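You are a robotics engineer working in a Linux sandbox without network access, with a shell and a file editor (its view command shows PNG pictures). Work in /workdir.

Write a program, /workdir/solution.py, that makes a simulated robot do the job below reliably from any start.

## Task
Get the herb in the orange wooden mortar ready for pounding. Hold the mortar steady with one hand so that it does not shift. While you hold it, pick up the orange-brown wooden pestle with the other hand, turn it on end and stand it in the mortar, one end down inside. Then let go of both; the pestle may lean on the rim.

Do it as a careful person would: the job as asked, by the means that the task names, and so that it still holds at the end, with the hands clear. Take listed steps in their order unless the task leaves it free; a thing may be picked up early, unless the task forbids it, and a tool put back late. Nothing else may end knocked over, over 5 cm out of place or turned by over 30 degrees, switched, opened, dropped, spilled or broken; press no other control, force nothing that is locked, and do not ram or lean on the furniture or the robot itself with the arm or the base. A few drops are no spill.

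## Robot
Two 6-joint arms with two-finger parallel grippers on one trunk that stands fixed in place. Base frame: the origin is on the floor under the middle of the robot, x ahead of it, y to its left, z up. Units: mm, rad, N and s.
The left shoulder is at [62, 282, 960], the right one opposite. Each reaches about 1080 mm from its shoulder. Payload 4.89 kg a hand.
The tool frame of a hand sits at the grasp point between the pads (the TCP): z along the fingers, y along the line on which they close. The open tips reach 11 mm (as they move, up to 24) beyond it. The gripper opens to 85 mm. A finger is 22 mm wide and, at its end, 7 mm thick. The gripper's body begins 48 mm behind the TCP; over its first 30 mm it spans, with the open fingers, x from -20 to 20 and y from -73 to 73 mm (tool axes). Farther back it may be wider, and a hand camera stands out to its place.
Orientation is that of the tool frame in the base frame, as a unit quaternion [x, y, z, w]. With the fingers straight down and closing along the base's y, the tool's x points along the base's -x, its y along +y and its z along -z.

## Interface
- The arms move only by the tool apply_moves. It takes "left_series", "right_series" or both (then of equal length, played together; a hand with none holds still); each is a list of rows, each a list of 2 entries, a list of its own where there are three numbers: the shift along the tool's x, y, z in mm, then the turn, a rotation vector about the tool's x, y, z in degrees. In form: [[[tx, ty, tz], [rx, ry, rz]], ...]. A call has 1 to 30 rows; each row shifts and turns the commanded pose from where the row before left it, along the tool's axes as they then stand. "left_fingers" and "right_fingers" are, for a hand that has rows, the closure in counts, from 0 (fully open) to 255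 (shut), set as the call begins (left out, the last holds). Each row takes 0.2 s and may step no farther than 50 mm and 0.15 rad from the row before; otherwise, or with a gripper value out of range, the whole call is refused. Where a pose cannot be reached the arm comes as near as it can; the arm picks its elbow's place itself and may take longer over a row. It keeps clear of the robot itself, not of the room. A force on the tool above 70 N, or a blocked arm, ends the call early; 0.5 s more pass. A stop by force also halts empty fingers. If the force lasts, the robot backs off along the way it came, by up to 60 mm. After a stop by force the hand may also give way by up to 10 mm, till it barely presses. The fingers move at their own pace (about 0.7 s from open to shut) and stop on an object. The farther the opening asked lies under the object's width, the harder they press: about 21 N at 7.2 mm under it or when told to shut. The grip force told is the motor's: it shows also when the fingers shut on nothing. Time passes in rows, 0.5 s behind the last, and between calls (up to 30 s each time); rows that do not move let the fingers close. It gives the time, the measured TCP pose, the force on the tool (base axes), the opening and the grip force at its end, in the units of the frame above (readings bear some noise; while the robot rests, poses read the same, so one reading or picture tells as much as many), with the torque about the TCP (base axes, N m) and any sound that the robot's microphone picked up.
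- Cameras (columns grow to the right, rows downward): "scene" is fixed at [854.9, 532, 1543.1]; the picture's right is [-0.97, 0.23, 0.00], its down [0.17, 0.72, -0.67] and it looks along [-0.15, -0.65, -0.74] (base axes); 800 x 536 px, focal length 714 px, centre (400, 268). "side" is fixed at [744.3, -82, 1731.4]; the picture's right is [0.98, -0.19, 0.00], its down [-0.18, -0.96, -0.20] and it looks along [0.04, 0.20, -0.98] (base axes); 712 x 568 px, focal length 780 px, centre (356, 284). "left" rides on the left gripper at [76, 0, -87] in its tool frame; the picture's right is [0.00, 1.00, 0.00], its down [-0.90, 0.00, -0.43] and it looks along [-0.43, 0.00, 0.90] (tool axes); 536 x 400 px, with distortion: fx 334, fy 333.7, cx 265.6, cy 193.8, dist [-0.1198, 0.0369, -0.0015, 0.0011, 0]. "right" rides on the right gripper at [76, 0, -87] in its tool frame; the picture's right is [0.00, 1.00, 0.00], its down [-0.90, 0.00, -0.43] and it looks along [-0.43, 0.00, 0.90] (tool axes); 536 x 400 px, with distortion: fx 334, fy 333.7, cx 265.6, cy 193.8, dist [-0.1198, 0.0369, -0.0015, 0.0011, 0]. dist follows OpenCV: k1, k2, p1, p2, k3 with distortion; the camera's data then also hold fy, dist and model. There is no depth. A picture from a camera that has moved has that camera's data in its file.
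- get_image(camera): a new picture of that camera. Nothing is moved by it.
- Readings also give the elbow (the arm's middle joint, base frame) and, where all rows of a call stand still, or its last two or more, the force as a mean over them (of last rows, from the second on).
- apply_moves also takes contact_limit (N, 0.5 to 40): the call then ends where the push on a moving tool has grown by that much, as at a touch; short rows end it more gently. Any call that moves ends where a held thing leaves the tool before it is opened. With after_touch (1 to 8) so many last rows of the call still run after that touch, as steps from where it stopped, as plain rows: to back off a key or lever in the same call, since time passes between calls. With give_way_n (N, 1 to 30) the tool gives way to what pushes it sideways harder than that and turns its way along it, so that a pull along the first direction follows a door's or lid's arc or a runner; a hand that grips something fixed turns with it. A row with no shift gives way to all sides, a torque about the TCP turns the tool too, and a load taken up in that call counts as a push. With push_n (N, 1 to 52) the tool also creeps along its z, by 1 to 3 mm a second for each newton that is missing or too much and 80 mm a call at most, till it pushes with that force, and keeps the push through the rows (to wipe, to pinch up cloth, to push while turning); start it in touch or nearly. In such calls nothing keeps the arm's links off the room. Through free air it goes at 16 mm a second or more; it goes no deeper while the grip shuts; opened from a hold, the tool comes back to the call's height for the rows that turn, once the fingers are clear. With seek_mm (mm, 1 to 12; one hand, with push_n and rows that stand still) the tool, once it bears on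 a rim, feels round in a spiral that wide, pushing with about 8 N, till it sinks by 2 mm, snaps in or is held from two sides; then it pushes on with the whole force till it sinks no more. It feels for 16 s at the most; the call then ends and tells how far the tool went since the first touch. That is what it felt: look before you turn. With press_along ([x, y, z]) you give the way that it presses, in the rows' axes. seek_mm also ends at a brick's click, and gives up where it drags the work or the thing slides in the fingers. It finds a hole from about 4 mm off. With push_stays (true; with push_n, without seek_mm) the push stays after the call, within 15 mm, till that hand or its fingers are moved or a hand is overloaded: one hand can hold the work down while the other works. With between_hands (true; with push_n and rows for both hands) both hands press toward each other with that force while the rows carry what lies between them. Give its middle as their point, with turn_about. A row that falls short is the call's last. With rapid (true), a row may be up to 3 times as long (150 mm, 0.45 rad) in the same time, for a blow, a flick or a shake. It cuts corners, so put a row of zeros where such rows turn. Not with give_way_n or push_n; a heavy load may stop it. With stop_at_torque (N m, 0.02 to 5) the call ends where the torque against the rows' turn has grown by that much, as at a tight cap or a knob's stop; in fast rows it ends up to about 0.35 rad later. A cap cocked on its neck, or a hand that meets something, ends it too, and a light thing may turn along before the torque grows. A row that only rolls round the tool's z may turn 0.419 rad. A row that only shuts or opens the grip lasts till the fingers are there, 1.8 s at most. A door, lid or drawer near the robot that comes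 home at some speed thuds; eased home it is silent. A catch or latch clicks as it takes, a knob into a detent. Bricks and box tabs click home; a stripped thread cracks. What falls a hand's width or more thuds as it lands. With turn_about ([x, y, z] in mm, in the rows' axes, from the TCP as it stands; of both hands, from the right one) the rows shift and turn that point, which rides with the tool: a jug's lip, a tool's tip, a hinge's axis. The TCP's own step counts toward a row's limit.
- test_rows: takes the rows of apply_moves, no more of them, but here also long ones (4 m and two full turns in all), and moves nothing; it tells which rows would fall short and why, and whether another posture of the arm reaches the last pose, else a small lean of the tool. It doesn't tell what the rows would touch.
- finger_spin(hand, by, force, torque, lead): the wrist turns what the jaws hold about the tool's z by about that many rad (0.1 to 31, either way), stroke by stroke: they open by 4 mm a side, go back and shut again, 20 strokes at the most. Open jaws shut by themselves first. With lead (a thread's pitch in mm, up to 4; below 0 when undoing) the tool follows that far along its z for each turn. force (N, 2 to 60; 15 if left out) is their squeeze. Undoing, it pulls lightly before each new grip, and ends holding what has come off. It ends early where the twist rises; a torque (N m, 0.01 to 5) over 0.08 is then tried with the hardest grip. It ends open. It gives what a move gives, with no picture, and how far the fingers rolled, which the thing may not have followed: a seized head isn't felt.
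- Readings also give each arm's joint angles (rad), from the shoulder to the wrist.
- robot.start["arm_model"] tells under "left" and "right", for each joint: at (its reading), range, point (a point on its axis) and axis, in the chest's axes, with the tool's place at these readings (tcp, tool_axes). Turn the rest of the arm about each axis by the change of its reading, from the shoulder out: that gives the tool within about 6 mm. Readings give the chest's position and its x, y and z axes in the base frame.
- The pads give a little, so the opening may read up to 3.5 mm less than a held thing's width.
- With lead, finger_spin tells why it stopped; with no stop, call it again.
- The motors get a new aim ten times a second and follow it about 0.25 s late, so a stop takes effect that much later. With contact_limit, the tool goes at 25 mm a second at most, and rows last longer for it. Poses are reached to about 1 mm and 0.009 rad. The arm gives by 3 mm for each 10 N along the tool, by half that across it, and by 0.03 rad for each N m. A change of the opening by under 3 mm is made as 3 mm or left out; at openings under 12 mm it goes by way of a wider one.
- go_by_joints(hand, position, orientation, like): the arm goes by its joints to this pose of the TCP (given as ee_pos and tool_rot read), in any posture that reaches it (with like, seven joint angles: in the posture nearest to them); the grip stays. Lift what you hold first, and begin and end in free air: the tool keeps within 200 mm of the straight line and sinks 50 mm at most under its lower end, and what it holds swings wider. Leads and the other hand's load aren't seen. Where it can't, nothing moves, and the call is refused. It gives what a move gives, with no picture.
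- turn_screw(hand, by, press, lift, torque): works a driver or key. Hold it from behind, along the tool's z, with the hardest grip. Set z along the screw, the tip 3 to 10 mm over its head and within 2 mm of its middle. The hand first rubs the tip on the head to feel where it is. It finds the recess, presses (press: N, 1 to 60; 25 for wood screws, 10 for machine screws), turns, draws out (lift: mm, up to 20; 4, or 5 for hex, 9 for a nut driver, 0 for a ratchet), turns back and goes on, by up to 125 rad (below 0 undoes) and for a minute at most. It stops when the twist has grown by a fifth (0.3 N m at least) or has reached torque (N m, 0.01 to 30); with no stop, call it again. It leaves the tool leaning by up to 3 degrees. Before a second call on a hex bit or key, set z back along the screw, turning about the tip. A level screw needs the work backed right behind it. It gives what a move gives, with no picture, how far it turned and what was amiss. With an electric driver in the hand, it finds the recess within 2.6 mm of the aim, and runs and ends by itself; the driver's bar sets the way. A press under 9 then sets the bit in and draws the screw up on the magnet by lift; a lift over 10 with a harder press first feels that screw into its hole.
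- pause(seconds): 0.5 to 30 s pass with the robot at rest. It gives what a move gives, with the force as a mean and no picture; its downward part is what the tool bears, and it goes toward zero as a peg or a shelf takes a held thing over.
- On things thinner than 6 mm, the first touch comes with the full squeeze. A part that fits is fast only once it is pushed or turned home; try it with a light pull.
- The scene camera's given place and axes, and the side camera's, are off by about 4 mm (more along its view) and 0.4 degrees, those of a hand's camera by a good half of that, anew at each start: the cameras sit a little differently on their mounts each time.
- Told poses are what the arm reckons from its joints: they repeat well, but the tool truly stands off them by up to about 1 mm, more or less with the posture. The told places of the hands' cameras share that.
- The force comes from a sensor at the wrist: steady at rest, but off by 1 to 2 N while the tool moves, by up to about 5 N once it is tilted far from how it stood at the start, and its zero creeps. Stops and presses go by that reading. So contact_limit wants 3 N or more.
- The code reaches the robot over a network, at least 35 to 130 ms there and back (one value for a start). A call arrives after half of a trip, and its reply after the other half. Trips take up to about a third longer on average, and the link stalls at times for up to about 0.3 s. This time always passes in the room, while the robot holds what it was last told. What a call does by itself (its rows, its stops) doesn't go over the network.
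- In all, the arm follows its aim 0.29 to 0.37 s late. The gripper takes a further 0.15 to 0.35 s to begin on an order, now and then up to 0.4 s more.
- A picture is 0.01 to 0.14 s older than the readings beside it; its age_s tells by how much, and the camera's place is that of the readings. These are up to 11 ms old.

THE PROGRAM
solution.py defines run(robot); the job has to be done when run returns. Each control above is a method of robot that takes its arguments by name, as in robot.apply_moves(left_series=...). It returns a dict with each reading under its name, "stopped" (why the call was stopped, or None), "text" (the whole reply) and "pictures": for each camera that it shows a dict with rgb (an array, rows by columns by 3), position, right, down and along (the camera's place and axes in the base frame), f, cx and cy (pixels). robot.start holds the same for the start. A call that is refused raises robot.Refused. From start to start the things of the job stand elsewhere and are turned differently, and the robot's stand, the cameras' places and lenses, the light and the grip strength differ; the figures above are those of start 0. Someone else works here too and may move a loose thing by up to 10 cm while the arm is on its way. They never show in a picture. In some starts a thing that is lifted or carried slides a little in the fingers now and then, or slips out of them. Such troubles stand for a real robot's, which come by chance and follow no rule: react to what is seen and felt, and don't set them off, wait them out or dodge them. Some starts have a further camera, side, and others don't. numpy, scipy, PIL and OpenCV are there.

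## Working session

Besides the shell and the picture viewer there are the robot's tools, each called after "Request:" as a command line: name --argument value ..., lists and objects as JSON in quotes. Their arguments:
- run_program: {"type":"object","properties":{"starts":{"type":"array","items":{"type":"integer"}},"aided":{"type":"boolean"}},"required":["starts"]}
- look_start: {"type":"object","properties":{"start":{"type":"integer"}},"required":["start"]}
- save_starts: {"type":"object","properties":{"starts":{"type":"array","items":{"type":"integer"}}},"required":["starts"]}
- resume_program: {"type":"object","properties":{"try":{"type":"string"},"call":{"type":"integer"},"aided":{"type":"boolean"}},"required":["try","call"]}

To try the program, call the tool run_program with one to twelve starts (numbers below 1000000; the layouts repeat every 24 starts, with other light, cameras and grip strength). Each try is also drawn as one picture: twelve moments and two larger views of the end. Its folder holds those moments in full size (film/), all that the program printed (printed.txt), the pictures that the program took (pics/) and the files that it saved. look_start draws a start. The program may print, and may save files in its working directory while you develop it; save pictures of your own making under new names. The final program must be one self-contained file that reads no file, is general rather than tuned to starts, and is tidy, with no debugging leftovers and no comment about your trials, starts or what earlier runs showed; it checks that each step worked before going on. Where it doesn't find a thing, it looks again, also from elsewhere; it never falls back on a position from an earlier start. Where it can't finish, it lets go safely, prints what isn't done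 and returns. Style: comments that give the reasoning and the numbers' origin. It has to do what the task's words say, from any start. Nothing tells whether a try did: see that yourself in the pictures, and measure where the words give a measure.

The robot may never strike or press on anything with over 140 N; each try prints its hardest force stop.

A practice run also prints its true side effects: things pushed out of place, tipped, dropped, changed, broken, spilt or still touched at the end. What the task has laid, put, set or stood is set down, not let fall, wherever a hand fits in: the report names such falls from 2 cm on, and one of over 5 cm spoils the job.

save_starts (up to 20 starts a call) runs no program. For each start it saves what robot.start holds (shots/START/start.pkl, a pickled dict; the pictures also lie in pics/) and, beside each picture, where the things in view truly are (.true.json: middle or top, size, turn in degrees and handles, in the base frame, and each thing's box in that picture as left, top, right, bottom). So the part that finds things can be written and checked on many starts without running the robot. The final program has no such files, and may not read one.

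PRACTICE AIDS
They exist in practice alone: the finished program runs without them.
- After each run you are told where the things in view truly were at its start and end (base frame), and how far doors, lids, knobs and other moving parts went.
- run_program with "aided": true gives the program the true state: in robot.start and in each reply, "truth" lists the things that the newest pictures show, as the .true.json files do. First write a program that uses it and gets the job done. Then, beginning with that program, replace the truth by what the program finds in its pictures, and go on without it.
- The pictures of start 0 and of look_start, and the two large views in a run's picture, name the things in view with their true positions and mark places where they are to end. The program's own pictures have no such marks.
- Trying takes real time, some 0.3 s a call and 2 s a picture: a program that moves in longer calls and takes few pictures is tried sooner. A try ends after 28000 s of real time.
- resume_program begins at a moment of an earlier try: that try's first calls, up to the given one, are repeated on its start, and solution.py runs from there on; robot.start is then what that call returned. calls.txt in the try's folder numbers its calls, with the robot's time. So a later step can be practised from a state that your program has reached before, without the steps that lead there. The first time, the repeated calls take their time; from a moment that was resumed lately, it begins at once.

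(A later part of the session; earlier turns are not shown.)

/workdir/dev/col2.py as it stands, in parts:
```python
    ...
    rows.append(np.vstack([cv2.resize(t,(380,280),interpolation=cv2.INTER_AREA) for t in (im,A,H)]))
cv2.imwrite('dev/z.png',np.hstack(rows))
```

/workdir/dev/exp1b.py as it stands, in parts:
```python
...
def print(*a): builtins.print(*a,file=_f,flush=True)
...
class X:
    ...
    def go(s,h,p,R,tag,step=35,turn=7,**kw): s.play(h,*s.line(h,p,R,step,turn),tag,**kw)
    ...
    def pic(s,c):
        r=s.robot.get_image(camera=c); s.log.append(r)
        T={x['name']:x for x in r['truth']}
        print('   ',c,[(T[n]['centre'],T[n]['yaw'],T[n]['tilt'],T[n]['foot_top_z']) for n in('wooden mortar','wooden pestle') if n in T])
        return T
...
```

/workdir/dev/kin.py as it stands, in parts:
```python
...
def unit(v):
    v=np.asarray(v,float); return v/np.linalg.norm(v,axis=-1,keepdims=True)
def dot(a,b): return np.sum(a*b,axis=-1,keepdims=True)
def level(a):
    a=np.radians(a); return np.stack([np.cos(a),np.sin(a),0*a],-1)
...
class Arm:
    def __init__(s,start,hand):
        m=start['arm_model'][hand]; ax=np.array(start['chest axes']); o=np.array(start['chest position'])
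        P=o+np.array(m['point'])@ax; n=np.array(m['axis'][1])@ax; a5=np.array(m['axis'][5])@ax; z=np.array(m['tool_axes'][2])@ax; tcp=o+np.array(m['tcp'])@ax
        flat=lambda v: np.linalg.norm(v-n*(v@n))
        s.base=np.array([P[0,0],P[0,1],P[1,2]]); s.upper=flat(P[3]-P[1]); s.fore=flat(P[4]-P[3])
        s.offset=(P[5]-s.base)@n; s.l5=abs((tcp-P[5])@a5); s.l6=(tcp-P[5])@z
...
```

```bash
cd /workdir; cat > dev/data.py <<'E'
import pickle,glob,numpy as np
def shots(pat):
    """yield (run, tag, camera, picture, truth dict, last reading)"""
    for d in sorted(glob.glob(pat)):
        log=pickle.load(open(d+'/log.pkl','rb')); last=None; n={}
        for r in log:
            if 'left_ee_pos' in r: last=r
            for c,p in r['pictures'].items():
                n[c]=n.get(c,0)+1
                yield d,n[c]-1,c,p,{x['name']:x for x in r.get('truth',[])},last
E
cat > dev/calib.py <<'E'
import sys; sys.path.insert(0,'dev')
from kin import *; from data import *
import cv2
from scipy.ndimage import map_coordinates,gaussian_filter1d
import matplotlib
E
cat > dev/calib.py <<'E'
import sys; sys.path.insert(0,'dev')
from kin import *; from data import *
import cv2
from scipy.ndimage import map_coordinates,gaussian_filter1d
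np.set_printoptions(precision=1,suppress=True,linewidth=220)
def proj(p,X):
    d=X-p['position']; z=d@p['along']; x=d@p['right']/z; y=d@p['down']/z
    k1,k2,p1,p2,k3=p['dist']; r2=x*x+y*y; k=1+r2*(k1+r2*(k2+r2*k3))
    return np.stack([p['cx']+p['f']*(x*k+2*p1*x*y+p2*(r2+2*x*x)),p['cy']+p['fy']*(y*k+p1*(r2+2*y*y)+2*p2*x*y)],-1)
def samp(p,X):
    u=proj(p,X); return np.stack([map_coordinates(p['rgb'][...,c].astype(float),[u[...,1],u[...,0]],order=1) for c in range(3)],-1)
def edge(p,X,N,ks):
    c=samp(p,X[:,None]+ks[:,None]*N[:,None]); sat=(c[...,0]-c[...,2])/(c[...,0]+8)
    cls=np.clip((sat-.45)/.17,0,1); st=np.maximum(-gaussian_filter1d(cls,1.2/(ks[1]-ks[0]),axis=1,order=1),0)
    g=np.linalg.norm(gaussian_filter1d(c,.35/(ks[1]-ks[0]),axis=1,order=1),axis=-1)
    s=(st*g)**4; return (s*ks).sum(1)/(s.sum(1)+1e-30)
W=[];E=[];rect=[];Mi=[];Mo=[]
for d,i,c,p,T,last in shots('runs/006_*'):
    if c=='left' and i==0:
        P=np.array(T['wooden pestle']['centre'])+[0,0,.3]; a=level(16.); S=np.arange(-100,100.1,1.)
        X=P+S[:,None]*a; v=X-p['position']; n=unit(np.cross(v,a)); ks=np.arange(0,26,.1)
        e1,e2=edge(p,X,n,ks),edge(p,X,-n,ks); mid=np.polyfit(S[15:-15],(e1-e2)[15:-15]/2,1)
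        X0=P+mid[1]*n[100]; a2=unit(a+mid[0]*n[100]); ends=[]
        for sg in(1,-1):
            Xe=X0+sg*85*a2; N=unit(sg*a2-unit(Xe-p['position'])*dot(unit(Xe-p['position']),sg*a2)); ends.append(edge(p,Xe[None],N[None],ks)[0])
        W.append((e1+e2)/2); print(d,'lateral %.1f yaw %.2f'%(mid[1],np.degrees(mid[0])),np.array(ends),p['position']-P)
        g=np.arange(-25,25,.25); rect.append(samp(p,(X0+np.arange(-105,105,.25)[None,:,None]*a2+g[:,None,None]*n[100])))
    if c=='right' and i in(0,1):
        top=np.array([*T['wooden mortar']['centre'][:2],861.]); A=np.arange(0,360,10.); e=level(A); ks=np.arange(-7,7,.1)
        r=edge(p,top+48.5*e,-e,ks); ok=(proj(p,top+48.5*e)[:,1]>12); F=np.c_[np.ones(36),e[:,:2]]
        for it in range(4):
            co=np.linalg.lstsq(F[ok],48.5-r[ok],rcond=None)[0]; res=48.5-r-F@co; ok&=np.abs(res)<[3,2,1.5,1][it]
        print('      mortar',i,'inner r, dx, dy',co,ok.sum(),'%.2f'%res[ok].std())
W=np.array(W); print(np.c_[S,np.median(W,0)][::3].T)
cv2.imwrite('dev/z.png',cv2.resize(np.vstack(rect[:3]).astype(np.uint8)[...,::-1],None,fx=1.5,fy=1.5))
E
python3 dev/calib.py
```

```text
      mortar 0 inner r, dx, dy [48.  -1.5 -0.9] 32 0.31
      mortar 1 inner r, dx, dy [47.2 -4.4 -3.8] 26 0.46
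runs/006_start0 lateral 1.3 yaw 0.10 [10.3 13.7] [-37.7 -11.1 247.7]
      mortar 0 inner r, dx, dy [48.3  0.1  2. ] 33 0.45
      mortar 1 inner r, dx, dy [48.4  0.2  1.3] 30 0.45
runs/006_start1 lateral -0.9 yaw 0.13 [15.  12.2] [-37.6 -10.5 247.9]
      mortar 0 inner r, dx, dy [48.4  0.2 -0.5] 13 0.41
      mortar 1 inner r, dx, dy [48.2  0.3  0.2] 16 0.22
runs/006_start10 lateral -3.1 yaw 0.18 [16.2 14.5] [-37.5  -9.8 247.8]
      mortar 0 inner r, dx, dy [48.3 -1.3 -2.1] 30 0.32
      mortar 1 inner r, dx, dy [47.7 -4.2 -4.3] 28 0.39
runs/006_start2 lateral -0.7 yaw 0.06 [16.4 13.4] [-37.8 -10.4 247.2]
      mortar 0 inner r, dx, dy [47.5 -4.6 -3.2] 28 0.42
      mortar 1 inner r, dx, dy [49.6 -1.2 -1.1] 19 0.53
runs/006_start3 lateral -2.0 yaw -0.14 [13.3 16.3] [-37.1  -9.8 247.2]
      mortar 0 inner r, dx, dy [48.2  0.5 -3.5] 33 0.38
      mortar 1 inner r, dx, dy [47.8  0.  -5.2] 36 0.42
runs/006_start4 lateral -2.2 yaw 0.01 [13.4 14.8] [-36.  -10.6 247.6]
      mortar 0 inner r, dx, dy [48.9 -1.2 -2.1] 35 0.38
      mortar 1 inner r, dx, dy [48.2 -2.8 -3.8] 36 0.43
runs/006_start6 lateral 1.9 yaw -0.09 [16.6 13. ] [-35.3 -11.5 246.9]
      mortar 0 inner r, dx, dy [48.3 -1.8 -1.9] 33 0.34
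      mortar 1 inner r, dx, dy [47.6 -3.8 -4. ] 32 0.45
runs/006_start7 lateral -1.1 yaw -0.21 [15.1 14.9] [-36.5  -9.9 247.6]
      mortar 0 inner r, dx, dy [48.  -1.8 -2.4] 32 0.30
      mortar 1 inner r, dx, dy [50.6 -1.4 -2.2] 18 0.49
runs/006_start8 lateral -0.0 yaw 0.10 [14.1 13.6] [-37.4 -11.  247.5]
      mortar 0 inner r, dx, dy [48.6 -1.3 -1.5] 28 0.49
      mortar 1 inner r, dx, dy [48.  -4.5 -4.4] 26 0.51
runs/006_start9 lateral 0.1 yaw -0.08 [15.8 17.7] [-37.1  -9.7 247.6]
[[-100.   -97.   -94.   -91.   -88.   -85.   -82.   -79.   -76.   -73.   -70.   -67.   -64.   -61.   -58.   -55.   -52.   -49.   -46.   -43.   -40.   -37.   -34.   -31.   -28.   -25.   -22.   -19.   -16.   -13.   -10.
    -7.    -4.    -1.     2.     5.     8.    11.    14.    17.    20.    23.    26.    29.    32.    35.    38.    41.    44.    47.    50.    53.    56.    59.    62.    65.    68.    71.    74.    77.    80.    83.
    86.    89.    92.    95.    98. ]
 [   0.    10.6   14.3   15.2   15.5   15.4   15.5   15.6   15.6   15.7   15.7   15.7   15.7   15.5   15.4   15.3   15.2   15.    15.    14.9   15.2   15.5   15.7   15.9   16.2   16.4   16.6   16.6   16.5   16.4   16.1
    15.6   15.4   16.4   16.    15.2   15.2   15.4   15.7   15.9   16.1   16.2   16.4   16.6   16.7   16.9   17.    17.1   17.2   17.3   17.3   17.3   17.3   17.3   17.3   17.4   17.4   17.3   17.2   17.    16.8   16.5
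    16.3   16.2   15.5   14.4   12.2]]
```

View /workdir/dev/z.png

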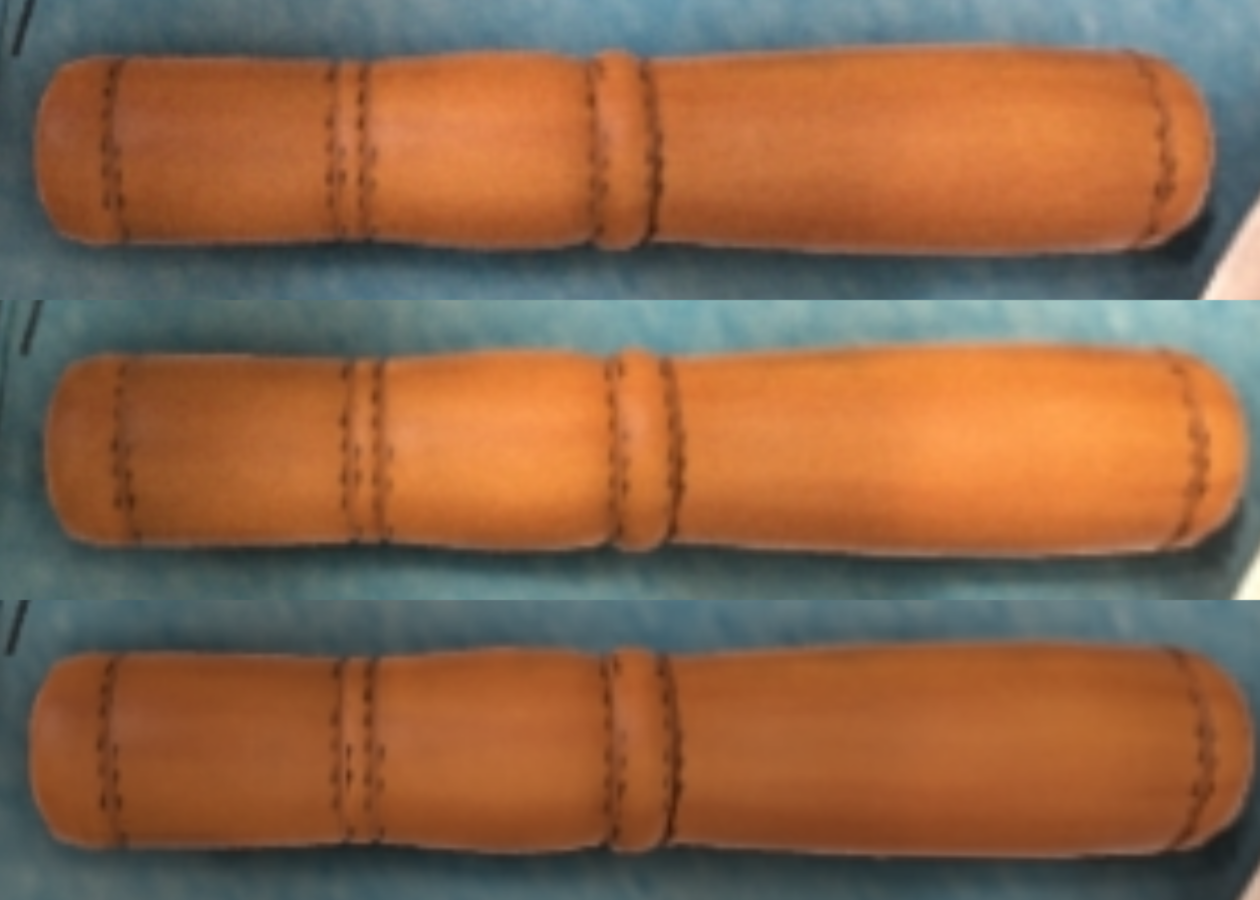

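```bash
cd /workdir; mkdir -p src; cat > src/a_head.py <<'E'
"""Stand the pestle in the mortar while the other hand holds the mortar.

The mortar is wider than the jaws open, so one hand pinches its wall at the rim.
That hand comes in slanted, along the wall, which keeps the mouth free. The other
hand takes the pestle near one end, slanted too (this adds the reach that the far
side of the table needs), turns it on end, lowers it until it feels the mortar's
floor and leans it on the rim, away from the holding hand. Then both let go.

Both things are found by colour and then located by fitting their outlines. The fixed
cameras only say where to look: every grip is aimed from the gripping hand's own camera.
Units are mm, N and degrees; vectors are in the base frame unless said otherwise.
"""
import itertools
from collections import namedtuple

import cv2
import numpy as np
from scipy.ndimage import gaussian_filter1d, map_coordinates
from scipy.spatial.transform import Rotation

UP = np.array([0.0, 0.0, 1.0])
HANDS = ("left", "right")

# The mortar, measured in close pictures. Its place is the middle of its mouth.
MORTAR_HEIGHT = 111.0
MORTAR_RADIUS = 61.0
MOUTH_RADIUS = 48.3
MORTAR_DEPTH = 85.0
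LIP_ROUNDING = 4.0

# The pestle, measured likewise: radius against the distance from its middle. Its axis
# points to the thicker end, the one to pound with.
PESTLE_PROFILE = np.array([
    (-97, 0), (-96.5, 6), (-95, 11), (-92.5, 14), (-89, 15.3), (-70, 15.7), (-58, 15.4),
    (-44, 14.9), (-34, 15.7), (-22, 16.6), (-12, 16.3), (-5, 15.3), (-0.5, 16.5),
    (5, 15.1), (14, 15.7), (26, 16.6), (44, 17.3), (68, 17.4), (80, 16.8), (87, 15.8),
    (92, 13), (95, 9), (96.5, 4.5), (97, 0)])
PESTLE_HALF = 97.0
PESTLE_RADIUS = 16.5

# A common table height. The search starts from it; the fits then find the true height.
USUAL_TABLE = 750.0


# ---------------------------------------------------------------- geometry

def dot(a, b):
    return np.sum(a * b, axis=-1, keepdims=True)


def norm(v):
    return np.linalg.norm(v, axis=-1)


def unit(v):
    return v / np.maximum(norm(v), 1e-9)[..., None]


def across(v, axis):
    """The part of v at right angles to a unit axis."""
    return v - axis * dot(v, axis)


def level(heading):
    """The level unit vector with this heading (0 ahead, 90 to the left)."""
    a = np.radians(heading)
    return np.stack([np.cos(a), np.sin(a), np.zeros_like(a)], -1)


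def heading_of(v):
    return np.degrees(np.arctan2(v[..., 1], v[..., 0]))


def swing(a, b, angle):
    """Unit vector a, turned by the angle toward b, which is at right angles to it."""
    angle = np.radians(angle)[..., None]
    return np.cos(angle) * a + np.sin(angle) * b


def angle_between(a, b):
    return np.degrees(np.arccos(np.clip(dot(a, b)[..., 0], -1, 1)))


def frame(z, x):
    """Axes (as columns) with this z, and with x as near to the given one as can be."""
    x = unit(across(x, z))
    return np.stack([x, np.cross(z, x), np.broadcast_to(z, x.shape)], -1)


def rotate(axes, v):
    return (axes @ v[..., None])[..., 0]


def ramp(x, low, high):
    return np.clip((x - low) / (high - low), 0, 1)


def grid(*values):
    """All combinations of the values, one array for each argument."""
    return np.array(list(itertools.product(*values)), float).T

E
cat > src/b_arm.py <<'E'

# ---------------------------------------------------------------- the arms' shape

Posture = namedtuple("Posture", "wrist knuckle forearm_end elbow link squareness slack")
Balls = namedtuple("Balls", "centres radii")


class Arm:
    """Closed-form posture of one arm (elbow up, as it starts), for many poses at once."""

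    def __init__(self, start, hand):
        model = start["arm_model"][hand]
        chest, axes = np.array(start["chest position"]), np.array(start["chest axes"])
        joint = chest + np.array(model["point"]) @ axes
        tcp = chest + np.array(model["tcp"]) @ axes
        normal, link = np.array(model["axis"])[[1, 5]] @ axes
        self.shoulder = np.append(joint[0, :2], joint[1, 2])
        self.upper = norm(across(joint[3] - joint[1], normal))
        self.fore = norm(across(joint[4] - joint[3], normal))
        self.offset = (joint[5] - self.shoulder) @ normal
        self.link = abs((tcp - joint[5]) @ link)
        self.hand = (tcp - joint[5]) @ (np.array(model["tool_axes"][2]) @ axes)
        self.roll_limit = np.degrees(model["range"][6][1])
        self.inward = np.sign(self.offset)  # sense of a turn toward the other arm

    def posture(self, p, z):
        wrist = p - self.hand * z
        out = across(wrist - self.shoulder, UP)
        plane = heading_of(out) - np.degrees(np.arcsin(np.clip(self.offset / norm(out), -1, 1)))
        normal = level(plane + 90)
        link = np.cross(z, normal)
        knuckle = wrist - self.link * unit(link)
        end = knuckle - self.offset * normal
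        span, way = norm(end - self.shoulder)[..., None], unit(end - self.shoulder)
        along = np.minimum((span ** 2 + self.upper ** 2 - self.fore ** 2) / (2 * span), self.upper)
        rise = np.sqrt(np.maximum(self.upper ** 2 - along ** 2, 0))
        elbow = self.shoulder + along * way + rise * np.cross(way, normal)
        # Squareness falls to 0 where the wrist is singular, slack where the arm is stretched.
        squareness = np.degrees(np.arcsin(np.minimum(norm(link), 1)))
        return Posture(wrist, knuckle, end, elbow, unit(link), squareness,
                       self.upper + self.fore - span[..., 0])

    def roll(self, p, axes):
        """The last joint's angle, about the tool's z."""
        link = self.posture(p, axes[..., 2]).link
        return np.degrees(np.arctan2(dot(link, axes[..., 1]), -dot(link, axes[..., 0])))[..., 0]

    def between(self, pose0, pose1, steps):
        """Poses on a straight line. The last joint turns evenly, so never through its stop."""
        (p0, axes0), (p1, axes1) = pose0, pose1
        u = np.linspace(0, 1, steps + 1)
        p = p0 + u[:, None] * (p1 - p0)
        z = unit(axes0[:, 2] + u[:, None] * (axes1[:, 2] - axes0[:, 2]))
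        roll0, roll1 = self.roll(p0, axes0), self.roll(p1, axes1)
        x = -self.posture(p, z).link
        return p, frame(z, swing(x, np.cross(z, x), roll0 + u * (roll1 - roll0)))

    FINGER_BALLS = 24  # so many of the balls, the first ones, make up the fingers
    TIP_BALLS = 8      # and so many of these the pads

    def balls(self, p, axes, opening):
        """Balls that cover the hand, the wrist and half the forearm.

        Sizes are from the gripper's description and from pictures of the arm. The fingers
        swing on links, so the tips draw back as they open.
        """
        half, k, back = opening / 2, opening / 85, tip_reach(0) - tip_reach(opening)
        finger = [(5, half + 3, 18 - back, 7), (5, half + 5, -back, 8),
                  (7, half + 12, -18 - back, 9), (7, half + 24, -28 - back, 9),
                  (8, half / 2 + 40, -46 - 18 * k, 11), (7, 55 + 7 * k, -64 - 23 * k, 10)]
        body = [(0, 0, -68, 24), (0, 0, -108, 42), (0, 0, -150, 42), (0, 0, -195, 44),
                (-52, 0, -100, 28), (55, 0, -115, 12), (82, 0, -99, 21)]
        hand = np.array([(i * x, j * y, z, r) for x, y, z, r in finger
                         for i in (1, -1) for j in (1, -1)] + body)
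        wrist, knuckle, end, elbow = self.posture(p, axes[..., 2])[:4]
        arm = np.stack([wrist, (wrist + knuckle) / 2, knuckle, (knuckle + end) / 2, end,
                        0.8 * end + 0.2 * elbow, 0.6 * end + 0.4 * elbow], -2)
        centres = p[..., None, :] + hand[:, :3] @ np.swapaxes(axes, -1, -2)
        return Balls(np.concatenate([centres, arm], -2),
                     np.append(hand[:, 3], [58, 45, 58, 45, 58, 45, 45]))


def tip_reach(opening):
    """How far the fingertips reach beyond the TCP: 11 mm open, 24 mm shut, on an arc."""
    return 24 - 13 * (opening / 85) ** 2


def without(balls, count):
    return Balls(balls.centres[..., count:, :], balls.radii[count:])


def pestle_balls(middle, axis):
    along = np.linspace(-1, 1, 11)[:, None] * (PESTLE_HALF - PESTLE_RADIUS)
    return Balls(middle[..., None, :] + along * axis[..., None, :], np.full(11, PESTLE_RADIUS + 1))


def gap(a, b):
    spans = norm(a.centres[..., :, None, :] - b.centres[..., None, :, :])
    return (spans - a.radii[:, None] - b.radii).min((-1, -2))


def gap_to_mortar(balls, mouth):
    aside = norm(across(balls.centres - mouth, UP)) - MORTAR_RADIUS
    above = balls.centres[..., 2] - mouth[2]
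    outside = np.hypot(np.maximum(aside, 0), np.maximum(above, 0))
    return (outside + np.minimum(np.maximum(aside, above), 0) - balls.radii).min(-1)


def lowest(balls):
    return (balls.centres[..., 2] - balls.radii).min(-1)

E
cat > src/c_see.py <<'E'

# ---------------------------------------------------------------- seeing

# support: the share of the visible outline that lies on an edge of the right colours.
# seen: the share of the whole outline that does. misfit: the mean miss, in pixels.
Fit = namedtuple("Fit", "centre axis support seen misfit")


class View:
    """A picture, its camera, and what is known to stand in the way."""

    def __init__(self, picture, blockers, mouth=None):
        self.eye = np.array(picture["position"], float)
        self.axes = np.array([picture[k] for k in ("right", "down", "along")], float)
        self.focal = np.array([picture["f"], picture.get("fy", picture["f"])])
        self.middle = np.array([picture["cx"], picture["cy"]])
        self.distortion = picture.get("dist", np.zeros(5))
        self.mouth = mouth
        # A hand's camera sits inside its own ball, which must not blind it.
        apart = norm(blockers.centres - self.eye) > blockers.radii + 5
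        self.blockers = Balls(blockers.centres[apart], blockers.radii[apart])

        # Table, walls and robot are grey, which tells the camera's colour cast.
        rgb = np.asarray(picture["rgb"], np.float32)
        smooth = cv2.GaussianBlur(rgb, (0, 0), 0.8)
        high, low = smooth.max(-1), smooth.min(-1)
        grey = smooth[(low > 25) & (high < 245) & (high - low < 0.25 * high)]
        cast = np.median(grey / grey[:, 1:2], 0) if len(grey) > 1000 else 1
        self.rgb = rgb / cast
        red, green, blue = np.moveaxis(smooth / cast, -1, 0)
        # Saturation: both woods about 0.7, cardboard 0.5, the mortar's pale inside 0.35.
        # Hue (0 red, 1 yellow): pestle about 0.35, mortar and cardboard 0.5, leaves 0.9.
        wood = ramp((red - blue) / (red + 8), 0.45, 0.62)
        hue = (green - blue) / np.maximum(red - blue, 1)
        self.likeness = {"mortar": wood * ramp(hue, 0.33, 0.42) * ramp(hue, 0.85, 0.75),
                         "pestle": wood * ramp(hue, 0.05, 0.15) * ramp(hue, 0.50, 0.43)}

    def project(self, points):
        """Pixels of the points, and which of them are in the picture."""
        local = (points - self.eye) @ self.axes.T
        x, y = np.moveaxis(local[..., :2] / np.maximum(local[..., 2:], 1), -1, 0)
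        k1, k2, p1, p2, k3 = self.distortion
        r2 = np.minimum(x * x + y * y, 1.5)  # the lens model holds no farther out
        k = 1 + r2 * (k1 + r2 * (k2 + r2 * k3))
        pixel = self.middle + self.focal * np.stack([
            x * k + 2 * p1 * x * y + p2 * (r2 + 2 * x * x),
            y * k + 2 * p2 * x * y + p1 * (r2 + 2 * y * y)], -1)
        size = np.array(self.rgb.shape[1::-1])
        inside = np.all((pixel > 3) & (pixel < size - 4), -1) & (local[..., 2] > 10) & (r2 < 1.5)
        return pixel, inside

    def read(self, image, points):
        pixel = self.project(points)[0]
        return map_coordinates(image, [pixel[..., 1], pixel[..., 0]], order=1, mode="nearest")

    def sees(self, points):
        """Which points are in the picture and hidden neither by an arm nor by the mortar."""
        ray, far = unit(points - self.eye), norm(points - self.eye)
        to_ball = self.blockers.centres - self.eye
        along = np.clip(ray @ to_ball.T, 0, far[:, None])
        miss = norm(along[..., None] * ray[:, None] - to_ball)
        free = self.project(points)[1] & np.all(miss > self.blockers.radii + 1, -1)
        if self.mouth is not None:
            trace = points[:, None] - np.arange(0, 250, 8.0)[:, None] * ray[:, None] - self.mouth
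            wall = (norm(trace[..., :2]) > MOUTH_RADIUS - 3) & (norm(trace[..., :2]) < MORTAR_RADIUS + 3)
            free &= ~np.any(wall & (trace[..., 2] < 3), -1)
        return free

    def edges(self, name, points, normals, reach):
        """How far along each normal the thing's colour ends, how clearly, and mm per pixel."""
        scale = 1 / np.maximum(norm(self.project(points + normals)[0] - self.project(points)[0]), 0.05)
        steps = np.arange(-reach - 4, reach + 4.01, 0.5)  # in pixels
        line = points[:, None] + (steps * scale[:, None])[..., None] * normals[:, None]
        # The colour class says which edge is meant; the plain contrast places it without bias.
        drop = -gaussian_filter1d(self.read(self.likeness[name], line), 4, order=1) * 10
        colours = np.stack([self.read(self.rgb[..., c], line) for c in range(3)], -1)
        contrast = norm(gaussian_filter1d(colours, 1.5, axis=1, order=1))
        merit = np.maximum(drop, 0) * np.sqrt(contrast) * (np.abs(steps) <= reach)
        best = merit.argmax(1)
        near = merit ** 6 * (np.abs(steps - steps[best, None]) <= 1.5) + 1e-30
        return scale * (near @ steps) / near.sum(1), drop[np.arange(len(best)), best], scale


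def mortar_outline(mouth, axis, eye):
    """Points on the two edges of the orange rim, with normals that point off the orange."""
    out = level(np.arange(0, 360, 7.5))
    tangent = np.cross(axis, out)
    edges = []
    for radius, side in ((MOUTH_RADIUS, -1), (MORTAR_RADIUS - LIP_ROUNDING, 1)):
        ring = mouth + radius * out - (LIP_ROUNDING if side > 0 else 1) * axis
        normal = side * unit(np.cross(tangent, eye - ring))
        if side > 0:
            # Where the outer wall faces the camera, orange borders on orange.
            free = normal[:, 2] > -0.05
            ring, normal = (ring + LIP_ROUNDING * normal)[free], normal[free]
        edges.append((ring, normal))
    return tuple(np.concatenate(part) for part in zip(*edges))


def pestle_outline(middle, axis, eye):
    """Points where the line of sight grazes the pestle, with their normals."""
    arc = np.append(0, np.cumsum(norm(np.diff(PESTLE_PROFILE, axis=0))))
    at = np.arange(1.5, arc[-1], 3)

    def profile(u):
        return np.stack([np.interp(u, arc, column) for column in PESTLE_PROFILE.T], -1)

    along, radius = profile(at).T[..., None]
    run, rise = unit(profile(at + 1.5) - profile(at - 1.5)).T[..., None]
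    ring = middle + along * axis
    sight = across(ring - eye, axis)
    cos = (rise / run * dot(ring - eye, axis) - radius) / norm(sight)[:, None]
    sin = np.sqrt(np.maximum(1 - cos ** 2, 0))
    out = np.stack([cos * unit(sight) + side * sin * np.cross(axis, unit(sight)) for side in (1, -1)])
    grazed = sin[:, 0] > 0
    return tuple(part[:, grazed].reshape(-1, 3) for part in (ring + radius * out, run * out - rise * axis))


OUTLINES = {"mortar": mortar_outline, "pestle": pestle_outline}


def fit(view, name, centre, axis, shift, turn, doubt=12):
    """Move a thing from a guess until its outline lies on the picture's edges.

    shift and turn are 3 x 3 matrices that weigh a change of the centre and of the axis
    (1 / the spread expected). doubt is how far, in mm, the guess may be off.
    """
    guess = np.append(centre, axis)
    prior = np.block([[shift, np.zeros((3, 3))], [np.zeros((3, 3)), turn]])
    widest = np.clip(doubt * view.focal[0] / norm(centre - view.eye), 4, 40)
    for reach in np.maximum(widest * np.array([1, 0.6, 0.3, 0, 0, 0]), 3):
        points, normals = OUTLINES[name](centre, axis, view.eye)
        visible = view.sees(points)
        if visible.sum() < 12:
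            return Fit(centre, axis, 0, 0, np.inf)
        points, normals = points[visible], normals[visible]
        offset, clarity, scale = view.edges(name, points, normals, reach)
        effect = np.hstack([normals, dot(points - centre, axis) * normals]) / scale[:, None]
        fixed = np.vstack([prior, np.append([0, 0, 0], 1000 * axis)])  # the axis keeps its length
        pull = np.append(prior @ (guess - np.append(centre, axis)), 0)
        change = np.zeros(6)
        for slack in reach * np.array([1, 0.5, 0.3, 0.25]):
            # Edges far from the rest belong to something else and count for little.
            miss = offset / scale - effect @ change
            weight = ramp(clarity, 0.1, 0.4) / np.hypot(1, (miss / slack) ** 2)
            change = np.linalg.lstsq(np.vstack([weight[:, None] * effect, fixed]),
                                     np.append(weight * offset / scale, pull), rcond=None)[0]
        centre, axis = centre + change[:3], unit(axis + change[3:])
    miss = np.where(clarity > 0.2, np.abs(offset / scale - effect @ change), np.inf)
    good = miss < 1 + 0.3 / scale  # a pixel for the edge, 0.3 mm for the measured shape
    return Fit(centre, axis, good.mean(), good.sum() / len(visible), np.minimum(miss, 2).mean())


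def best_fit(fits, support=0.6, seen=0.35):
    fits = [f for f in fits if f.support >= support and f.seen >= seen]
    return min(fits, key=lambda f: f.misfit - f.seen, default=None)


def peaks(places, scores, count=3):
    """Indices of the best few scores whose places lie well apart."""
    scores, found = scores.copy(), []
    while len(found) < count and len(scores) and scores.max() > 0.25:
        found.append(scores.argmax())
        scores[norm(places - places[found[-1]]) < 30] = 0
    return found


def table_places(height):
    """All that the arms could reach, in steps finer than the rim is wide."""
    x, y = np.meshgrid(np.arange(250, 1300, 7.0), np.arange(-800, 800, 7.0))
    return np.stack([x.ravel(), y.ravel(), np.full(x.size, height)], -1)


def colour_share(view, name, points):
    return (view.read(view.likeness[name], points) * view.project(points)[1]).mean(-1)


def find_mortar(view, table):
    """Look for an orange ring with no orange just beyond it or just inside its far side."""
    places = table_places(table + MORTAR_HEIGHT)
    places = places[view.project(places)[1]]
    rim = (MOUTH_RADIUS + MORTAR_RADIUS) / 2
    scores = colour_share(view, "mortar", places[:, None] + rim * level(np.arange(0, 360, 22.5)))
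    places, scores = places[scores > 0.3], scores[scores > 0.3]
    far = level(heading_of(places - view.eye)[:, None] + np.linspace(-75, 75, 7))
    for radius in (rim + 16, rim - 13):
        scores = scores - 0.5 * colour_share(view, "mortar", places[:, None] + radius * far)
    return best_fit(fit_mortar(view, places[i]) for i in peaks(places, scores))


def fit_mortar(view, mouth):
    return fit(view, "mortar", mouth, UP, np.eye(3) / 30, np.eye(3) * 1000)


def find_lying_pestle(view, table):
    """Look for a brown bar with nothing brown beside it or beyond its ends."""
    places = table_places(table + PESTLE_RADIUS)
    places = places[colour_share(view, "pestle", places[:, None]) > 0.4]
    ways = level(np.arange(0, 180, 6.0))
    places, axes = np.repeat(places, len(ways), 0), np.tile(ways, (len(places), 1))
    spine = places[:, None] + np.linspace(-88, 88, 12)[:, None] * axes[:, None]
    side = unit(np.cross(axes, places - view.eye))[:, None]
    ends = places[:, None] + np.array([-116, -106, 106, 116])[:, None] * axes[:, None]
    scores = colour_share(view, "pestle", spine) - 0.3 * colour_share(view, "pestle", ends)
    for aside in (-26, 26):
        scores -= 0.5 * colour_share(view, "pestle", spine[:, ::2] + aside * side)
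    return best_fit(fit_lying_pestle(view, places[i], way * axes[i])
                    for i in peaks(places, scores) for way in (1, -1))


def fit_lying_pestle(view, middle, axis):
    # One end may rest on something low, such as the plate's edge.
    return fit(view, "pestle", middle, axis, np.diag([1 / 30, 1 / 30, 1 / 4]), np.diag([2, 2, 25]))

E
cat > dev/lib.py <<'E'
import sys,glob; sys.path.insert(0,'dev')
for _f in sorted(glob.glob('src/[a-d]_*.py')): exec(compile(open(_f).read(),_f,'exec'))
from data import *
import json,time
np.set_printoptions(precision=1,suppress=True,linewidth=220)
START=pickle.load(open('shots/0/start.pkl','rb')); ARMS={h:Arm(START,h) for h in HANDS}
def rpose(r,h): return np.array(r[h+'_ee_pos']),Rotation.from_quat(r[h+'_tool_rot']).as_matrix()
def blockers(r):
    b=[ARMS[h].balls(*rpose(r,h),r[h+'_opening']) for h in HANDS]
    return Balls(*(np.concatenate(x) for x in zip(*b)))
def draw(view,fits,k=1.5):
    im=cv2.resize(np.clip(view.rgb[...,::-1],0,255).astype(np.uint8),None,fx=k,fy=k)
    for name,f in fits:
        if f is None: continue
        X,N=OUTLINES[name](f.centre,f.axis,view.eye); v=view.sees(X); u=view.project(X)[0]
        for q,ok in zip(u,v): cv2.circle(im,tuple(np.int32((q+.5)*k)),1,(0,255,0) if ok else (255,0,255),-1)
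    return im
E
cat > dev/t_start.py <<'E'
exec(open('dev/lib.py').read())
R={}
t0=time.time()
for s in sorted(int(x.split('/')[1]) for x in glob.glob('shots/*')):
    d=pickle.load(open(f'shots/{s}/start.pkl','rb'))
    T={x['name']:x for x in json.load(open(f'shots/{s}/pics/000_scene.true.json'))['things']}
    M=np.array([*T['wooden mortar']['centre'][:2],861]);P=np.array(T['wooden pestle']['centre']); a=level(T['wooden pestle']['yaw'])
    for c,p in d['pictures'].items():
        v=View(p,blockers(d)); m=find_mortar(v,750.)
        v.mouth=m.centre if m else None
        q=find_lying_pestle(v,750.)
        for n,f,t in(('m',m,M),('p',q,P)):
            R.setdefault((c,n),[])
            if f: 
                R[c,n].append([*(f.centre-t),norm(f.centre-t),f.support*100,f.seen*100,f.misfit*100,angle_between(f.axis,a if n=='p' else UP)])
                if norm(f.centre-t)>25: print('BAD',s,c,n,f.centre-t,f[2:])
            elif c in('scene','side'): print('miss',s,c,n)
for k,v in R.items():
    v=np.array(v); print(k,len(v))
    if len(v): print('   mean',v.mean(0),'sd',v.std(0),'\n   min',v.min(0),'max',v.max(0),'flipped',(v[:,-1]>90).sum())
print(time.time()-t0)
E
python3 dev/t_start.py
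```

```text
BAD 0 left p [ 23.5  -2.4 -13.7] (np.float64(0.8823529411764706), np.float64(0.5952380952380952), np.float64(0.6212521543381446))
BAD 4 left p [35.1  2.6 -0.1] (np.float64(0.6944444444444444), np.float64(0.390625), np.float64(0.8442456070078809))
BAD 8 left p [25.7 -6.1 -8.3] (np.float64(0.7717391304347826), np.float64(0.5634920634920635), np.float64(0.6733135978475593))
miss 9 scene m
BAD 13 left p [ 26.2  -9.1 -16.4] (np.float64(0.9380530973451328), np.float64(0.8412698412698413), np.float64(0.49854436614361924))
BAD 18 left p [ 36.9  -0.9 -12.9] (np.float64(0.8333333333333334), np.float64(0.7258064516129032), np.float64(0.6648394858867076))
miss 20 scene m
BAD 31 left p [ 24.2  -4.7 -15. ] (np.float64(0.8389830508474576), np.float64(0.7857142857142857), np.float64(0.7894148552418851))
BAD 32 left p [24.7 -6.  -9.6] (np.float64(0.9811320754716981), np.float64(0.8253968253968254), np.float64(0.392421298287888))
('scene', 'm') 38
   mean [ 0.1 -4.1  6.5 11.3 78.  78.  68.1  0. ] sd [ 5.   6.   5.4  4.6  5.2  5.2 11.3  0. ] 
   min [-17.2 -13.8  -5.    3.6  70.7  70.7  39.6   0. ] max [ 9.7  7.9 22.9 24.  90.5 90.5 89.7  0. ] flipped 0
('scene', 'p') 40
   mean [-0.5  2.3 -4.1  9.  98.9 97.9 33.1  1.5] sd [5.7 6.1 2.8 4.4 1.7 4.2 7.1 1.1] 
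   min [-19.1 -18.1 -10.7   2.3  92.5  81.6  15.6   0.2] max [  9.5  13.6   1.8  21.8 100.  100.   48.    4.2] flipped 0
('right', 'm') 6
   mean [-1.8 -3.  -0.9  5.3 81.  68.7 63.3  0. ] sd [ 3.   1.1  2.5  1.6  8.  12.3 13.   0. ] 
   min [-5.  -4.7 -5.6  2.9 69.8 49.3 50.1  0. ] max [ 4.6 -1.5  2.1  8.1 91.7 89.2 87.9  0. ] flipped 0
('right', 'p') 4
   mean [ 1.5  2.1 -4.5  9.3 84.5 51.2 66.8 46.6] sd [ 6.9  2.4  4.2  3.4  3.4  9.7  4.8 76.3] 
   min [-7.8 -2.  -9.2  4.4 81.6 36.5 59.6  0.7] max [  9.5   3.8   0.5  13.7  90.2  63.5  71.3 178.7] flipped 1
('left', 'm') 1
   mean [-3.1  3.1  0.1  4.4 96.9 41.3 24.5  0. ] sd [0. 0. 0. 0. 0. 0. 0. 0.] 
   min [-3.1  3.1  0.1  4.4 96.9 41.3 24.5  0. ] max [-3.1  3.1  0.1  4.4 96.9 41.3 24.5  0. ] flipped 0
('left', 'p') 28
   mean [16.1 -3.7 -9.8 20.3 89.5 77.4 58.5 21.2] sd [ 9.1  3.   5.1  8.6 11.6 22.3 15.8 54.7] 
   min [ -3.6 -10.6 -16.4   4.2  61.2  35.9  38.6   0.3] max [ 36.9   2.6   2.4  39.1 100.  100.   93.8 179.3] flipped 3
('side', 'm') 40
   mean [ 0.  -0.1  5.4  6.8 84.2 84.2 58.5  0. ] sd [ 3.   2.4  3.1  2.8  6.7  6.7 13.   0. ] 
   min [-5.  -6.3 -1.3  2.1 62.8 62.8 30.2  0. ] max [ 7.9  4.1 14.3 14.5 99.  99.  88.2  0. ] flipped 0
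('side', 'p') 40
   mean [ 0.8 -0.4 -3.5  5.3 99.8 99.4 35.5  0.9] sd [2.9 2.6 1.3 1.5 0.4 2.  6.2 0.7] 
   min [-5.1 -5.1 -6.4  1.7 98.5 90.6 22.8  0. ] max [  8.4   5.5  -0.3   9.5 100.  100.   46.9   2.6] flipped 0
31.19325876235962
```

```bash
cd /workdir; cat > dev/t_res.py <<'E'
exec(open('dev/lib.py').read())
rp={};rm={};tiles=[];E={}
for d,i,c,p,T,last in shots('runs/006_*'):
    if c=='left' and i in(0,1):
        v=View(p,blockers(last)); P=np.array(T['wooden pestle']['centre'])+[0,0,.3]
        f=fit(v,'pestle',P,level(16.),np.diag([1/30,1/30,1/30]),np.diag([2,2,2])); E.setdefault(('p',i),[]).append([*(f.centre-P),np.degrees(f.axis[2]),f.support*100,f.seen*100])
        if len(tiles)<2: tiles.append(draw(v,[('pestle',f)],1))
        f=fit(v,'pestle',P,level(16.),np.diag([1/30,1/30,100]),np.diag([2,2,1000]))
        X,N=pestle_outline(f.centre,f.axis,v.eye); ok=v.sees(X); o,cl,sc=v.edges('pestle',X[ok],N[ok],6)
        Y=X[ok]+o[:,None]*N[ok]-f.centre
        for y,oo,x in zip(Y,o,X[ok]-f.centre): rp.setdefault(round(float(x@f.axis),1),[]).append([y@f.axis,norm(across(y,f.axis)),oo])
    if c=='right' and i in(0,1):
        v=View(p,blockers(last)); M=np.array([*T['wooden mortar']['centre'][:2],861.]); f=fit_mortar(v,M); E.setdefault(('m',i),[]).append([*(f.centre-M),0,f.support*100,f.seen*100])
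        if len(tiles)<2 or d.endswith('start1'): tiles.append(draw(v,[('mortar',f)],1))
        f=fit(v,'mortar',M,UP,np.diag([1/30,1/30,100]),np.eye(3)*1000)
        X,N=mortar_outline(f.centre,f.axis,v.eye); ok=v.sees(X); o,cl,sc=v.edges('mortar',X[ok],N[ok],8)
        for x,oo,k in zip(X[ok]-f.centre,o,cl):
            if k>.2: rm.setdefault((i,norm(x[:2])>52,round(heading_of(x)%360/30)%12),[]).append(oo)
for k,v in E.items(): v=np.array(v); print(k,'mean',v.mean(0),'sd',v.std(0))
print(np.array([[k,*np.median(rp[k],0)] for k in sorted(rp)]).T)
for i in(0,1):
    for o in(False,True): print(i,o,np.array([np.median(rm.get((i,o,a),[np.nan])) for a in range(12)]))
for s,c in((13,'left'),(9,'scene')):
    d=pickle.load(open(f'shots/{s}/start.pkl','rb')); v=View(d['pictures'][c],blockers(d))
    if c=='left': tiles.append(draw(v,[('pestle',find_lying_pestle(v,750.))],1))
    else:
        f=fit_mortar(v,np.array([896,-74,861.])); print(f); u=np.int32(v.project(f.centre)[0]*4); im=draw(v,[('mortar',f)],4); tiles.append(im[u[1]-200:u[1]+200,u[0]-268:u[0]+268])
tiles=tiles[:6]
cv2.imwrite('dev/z.png',np.vstack([np.hstack(tiles[:3]),np.hstack(tiles[3:])]))
E
python3 dev/t_res.py
```

```text
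('m', 0) mean [-1.4 -1.4  0.3  0.  84.5 84.5] sd [2.5 1.4 1.3 0.  1.6 1.6]
('m', 1) mean [-2.2 -2.7 -0.5  0.  86.  86. ] sd [2.  1.4 1.5 0.  3.2 3.2]
('p', 0) mean [-1.3  0.3  2.8  0.8 98.4 98.4] sd [1.2 1.4 4.1 0.3 2.2 2.2]
('p', 1) mean [ 0.5  0.7  1.3  0.9 98.1 94.5] sd [1.4 1.3 3.9 0.2 1.7 1.2]
[[-96.1 -95.2 -93.6 -91.2 -88.4 -85.4 -82.4 -79.4 -76.4 -73.4 -70.4 -67.4 -64.4 -61.4 -58.4 -55.4 -52.4 -49.4 -46.4 -43.4 -40.4 -37.4 -34.4 -31.4 -28.4 -25.5 -22.5 -19.5 -16.5 -13.5 -10.5  -7.5  -4.6  -1.7   1.2   4.2
    7.1  10.1  13.1  16.1  19.1  22.1  25.1  28.1  31.1  34.1  37.1  40.1  43.1  46.1  49.1  52.1  55.1  58.1  61.1  64.1  67.1  70.1  73.1  76.1  79.   82.   85.   87.9  90.5  92.7  94.5]
 [-96.2 -95.2 -93.7 -91.3 -88.4 -85.4 -82.4 -79.4 -76.4 -73.4 -70.4 -67.4 -64.4 -61.4 -58.4 -55.4 -52.4 -49.4 -46.4 -43.4 -40.4 -37.4 -34.4 -31.4 -28.4 -25.5 -22.5 -19.5 -16.5 -13.5 -10.5  -7.5  -4.6  -1.7   1.3   4.2
    7.1  10.1  13.1  16.1  19.1  22.1  25.1  28.1  31.1  34.1  37.1  40.1  43.1  46.1  49.1  52.1  55.1  58.1  61.1  64.1  67.1  70.1  73.1  76.1  79.1  82.1  85.1  88.5  91.5  94.9  97.6]
 [  7.4  10.3  12.9  14.8  15.6  15.5  15.5  15.7  15.7  15.7  15.7  15.7  15.6  15.5  15.5  15.4  15.3  15.1  14.9  14.9  15.   15.4  15.6  15.9  16.1  16.3  16.6  16.6  16.5  16.5  16.2  15.7  15.5  16.3  16.4  15.6
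   15.4  15.4  15.6  15.9  16.1  16.3  16.4  16.6  16.7  16.9  17.   17.2  17.3  17.4  17.4  17.4  17.5  17.5  17.5  17.6  17.5  17.5  17.4  17.2  17.   16.8  16.6  16.6  15.8  13.7  11.5]
 [  0.1   0.    0.2   0.3   0.3   0.1   0.    0.2   0.1   0.1  -0.    0.1   0.1   0.1   0.1   0.1   0.1   0.   -0.1  -0.   -0.2  -0.   -0.1  -0.    0.   -0.   -0.    0.1   0.1   0.1   0.1   0.1   0.    0.1   0.3   0.3
    0.1  -0.   -0.    0.   -0.   -0.1  -0.1  -0.1  -0.1  -0.   -0.    0.1   0.    0.1   0.1   0.1   0.1   0.1   0.1   0.2   0.2   0.2   0.2   0.2   0.1   0.3   0.6   1.4   2.2   2.7   3.6]]
0 False [-0.1  0.   0.2  0.  -0.2 -0.8  4.2  0.  -0.1 -0.5 -0.3 -0.1]
0 True [-0.1  0.5  0.6  0.  -0.   nan  nan  nan  nan -0.4 -0.4 -0.2]
1 False [ 0.   0.2  0.1  0.2  1.5 -0.1  0.3 -0.3  0.5 -0.3 -0.1  0. ]
1 True [ 0.1 -0.1  0.   0.5  0.5  0.   nan  nan  nan  nan -0.3 -0.1]
Fit(centre=array([ 907.7, -102.6,  909.9]), axis=array([0., 0., 1.]), support=np.float64(0.5733333333333334), seen=np.float64(0.5733333333333334), misfit=np.float64(1.2094971537015624))
```

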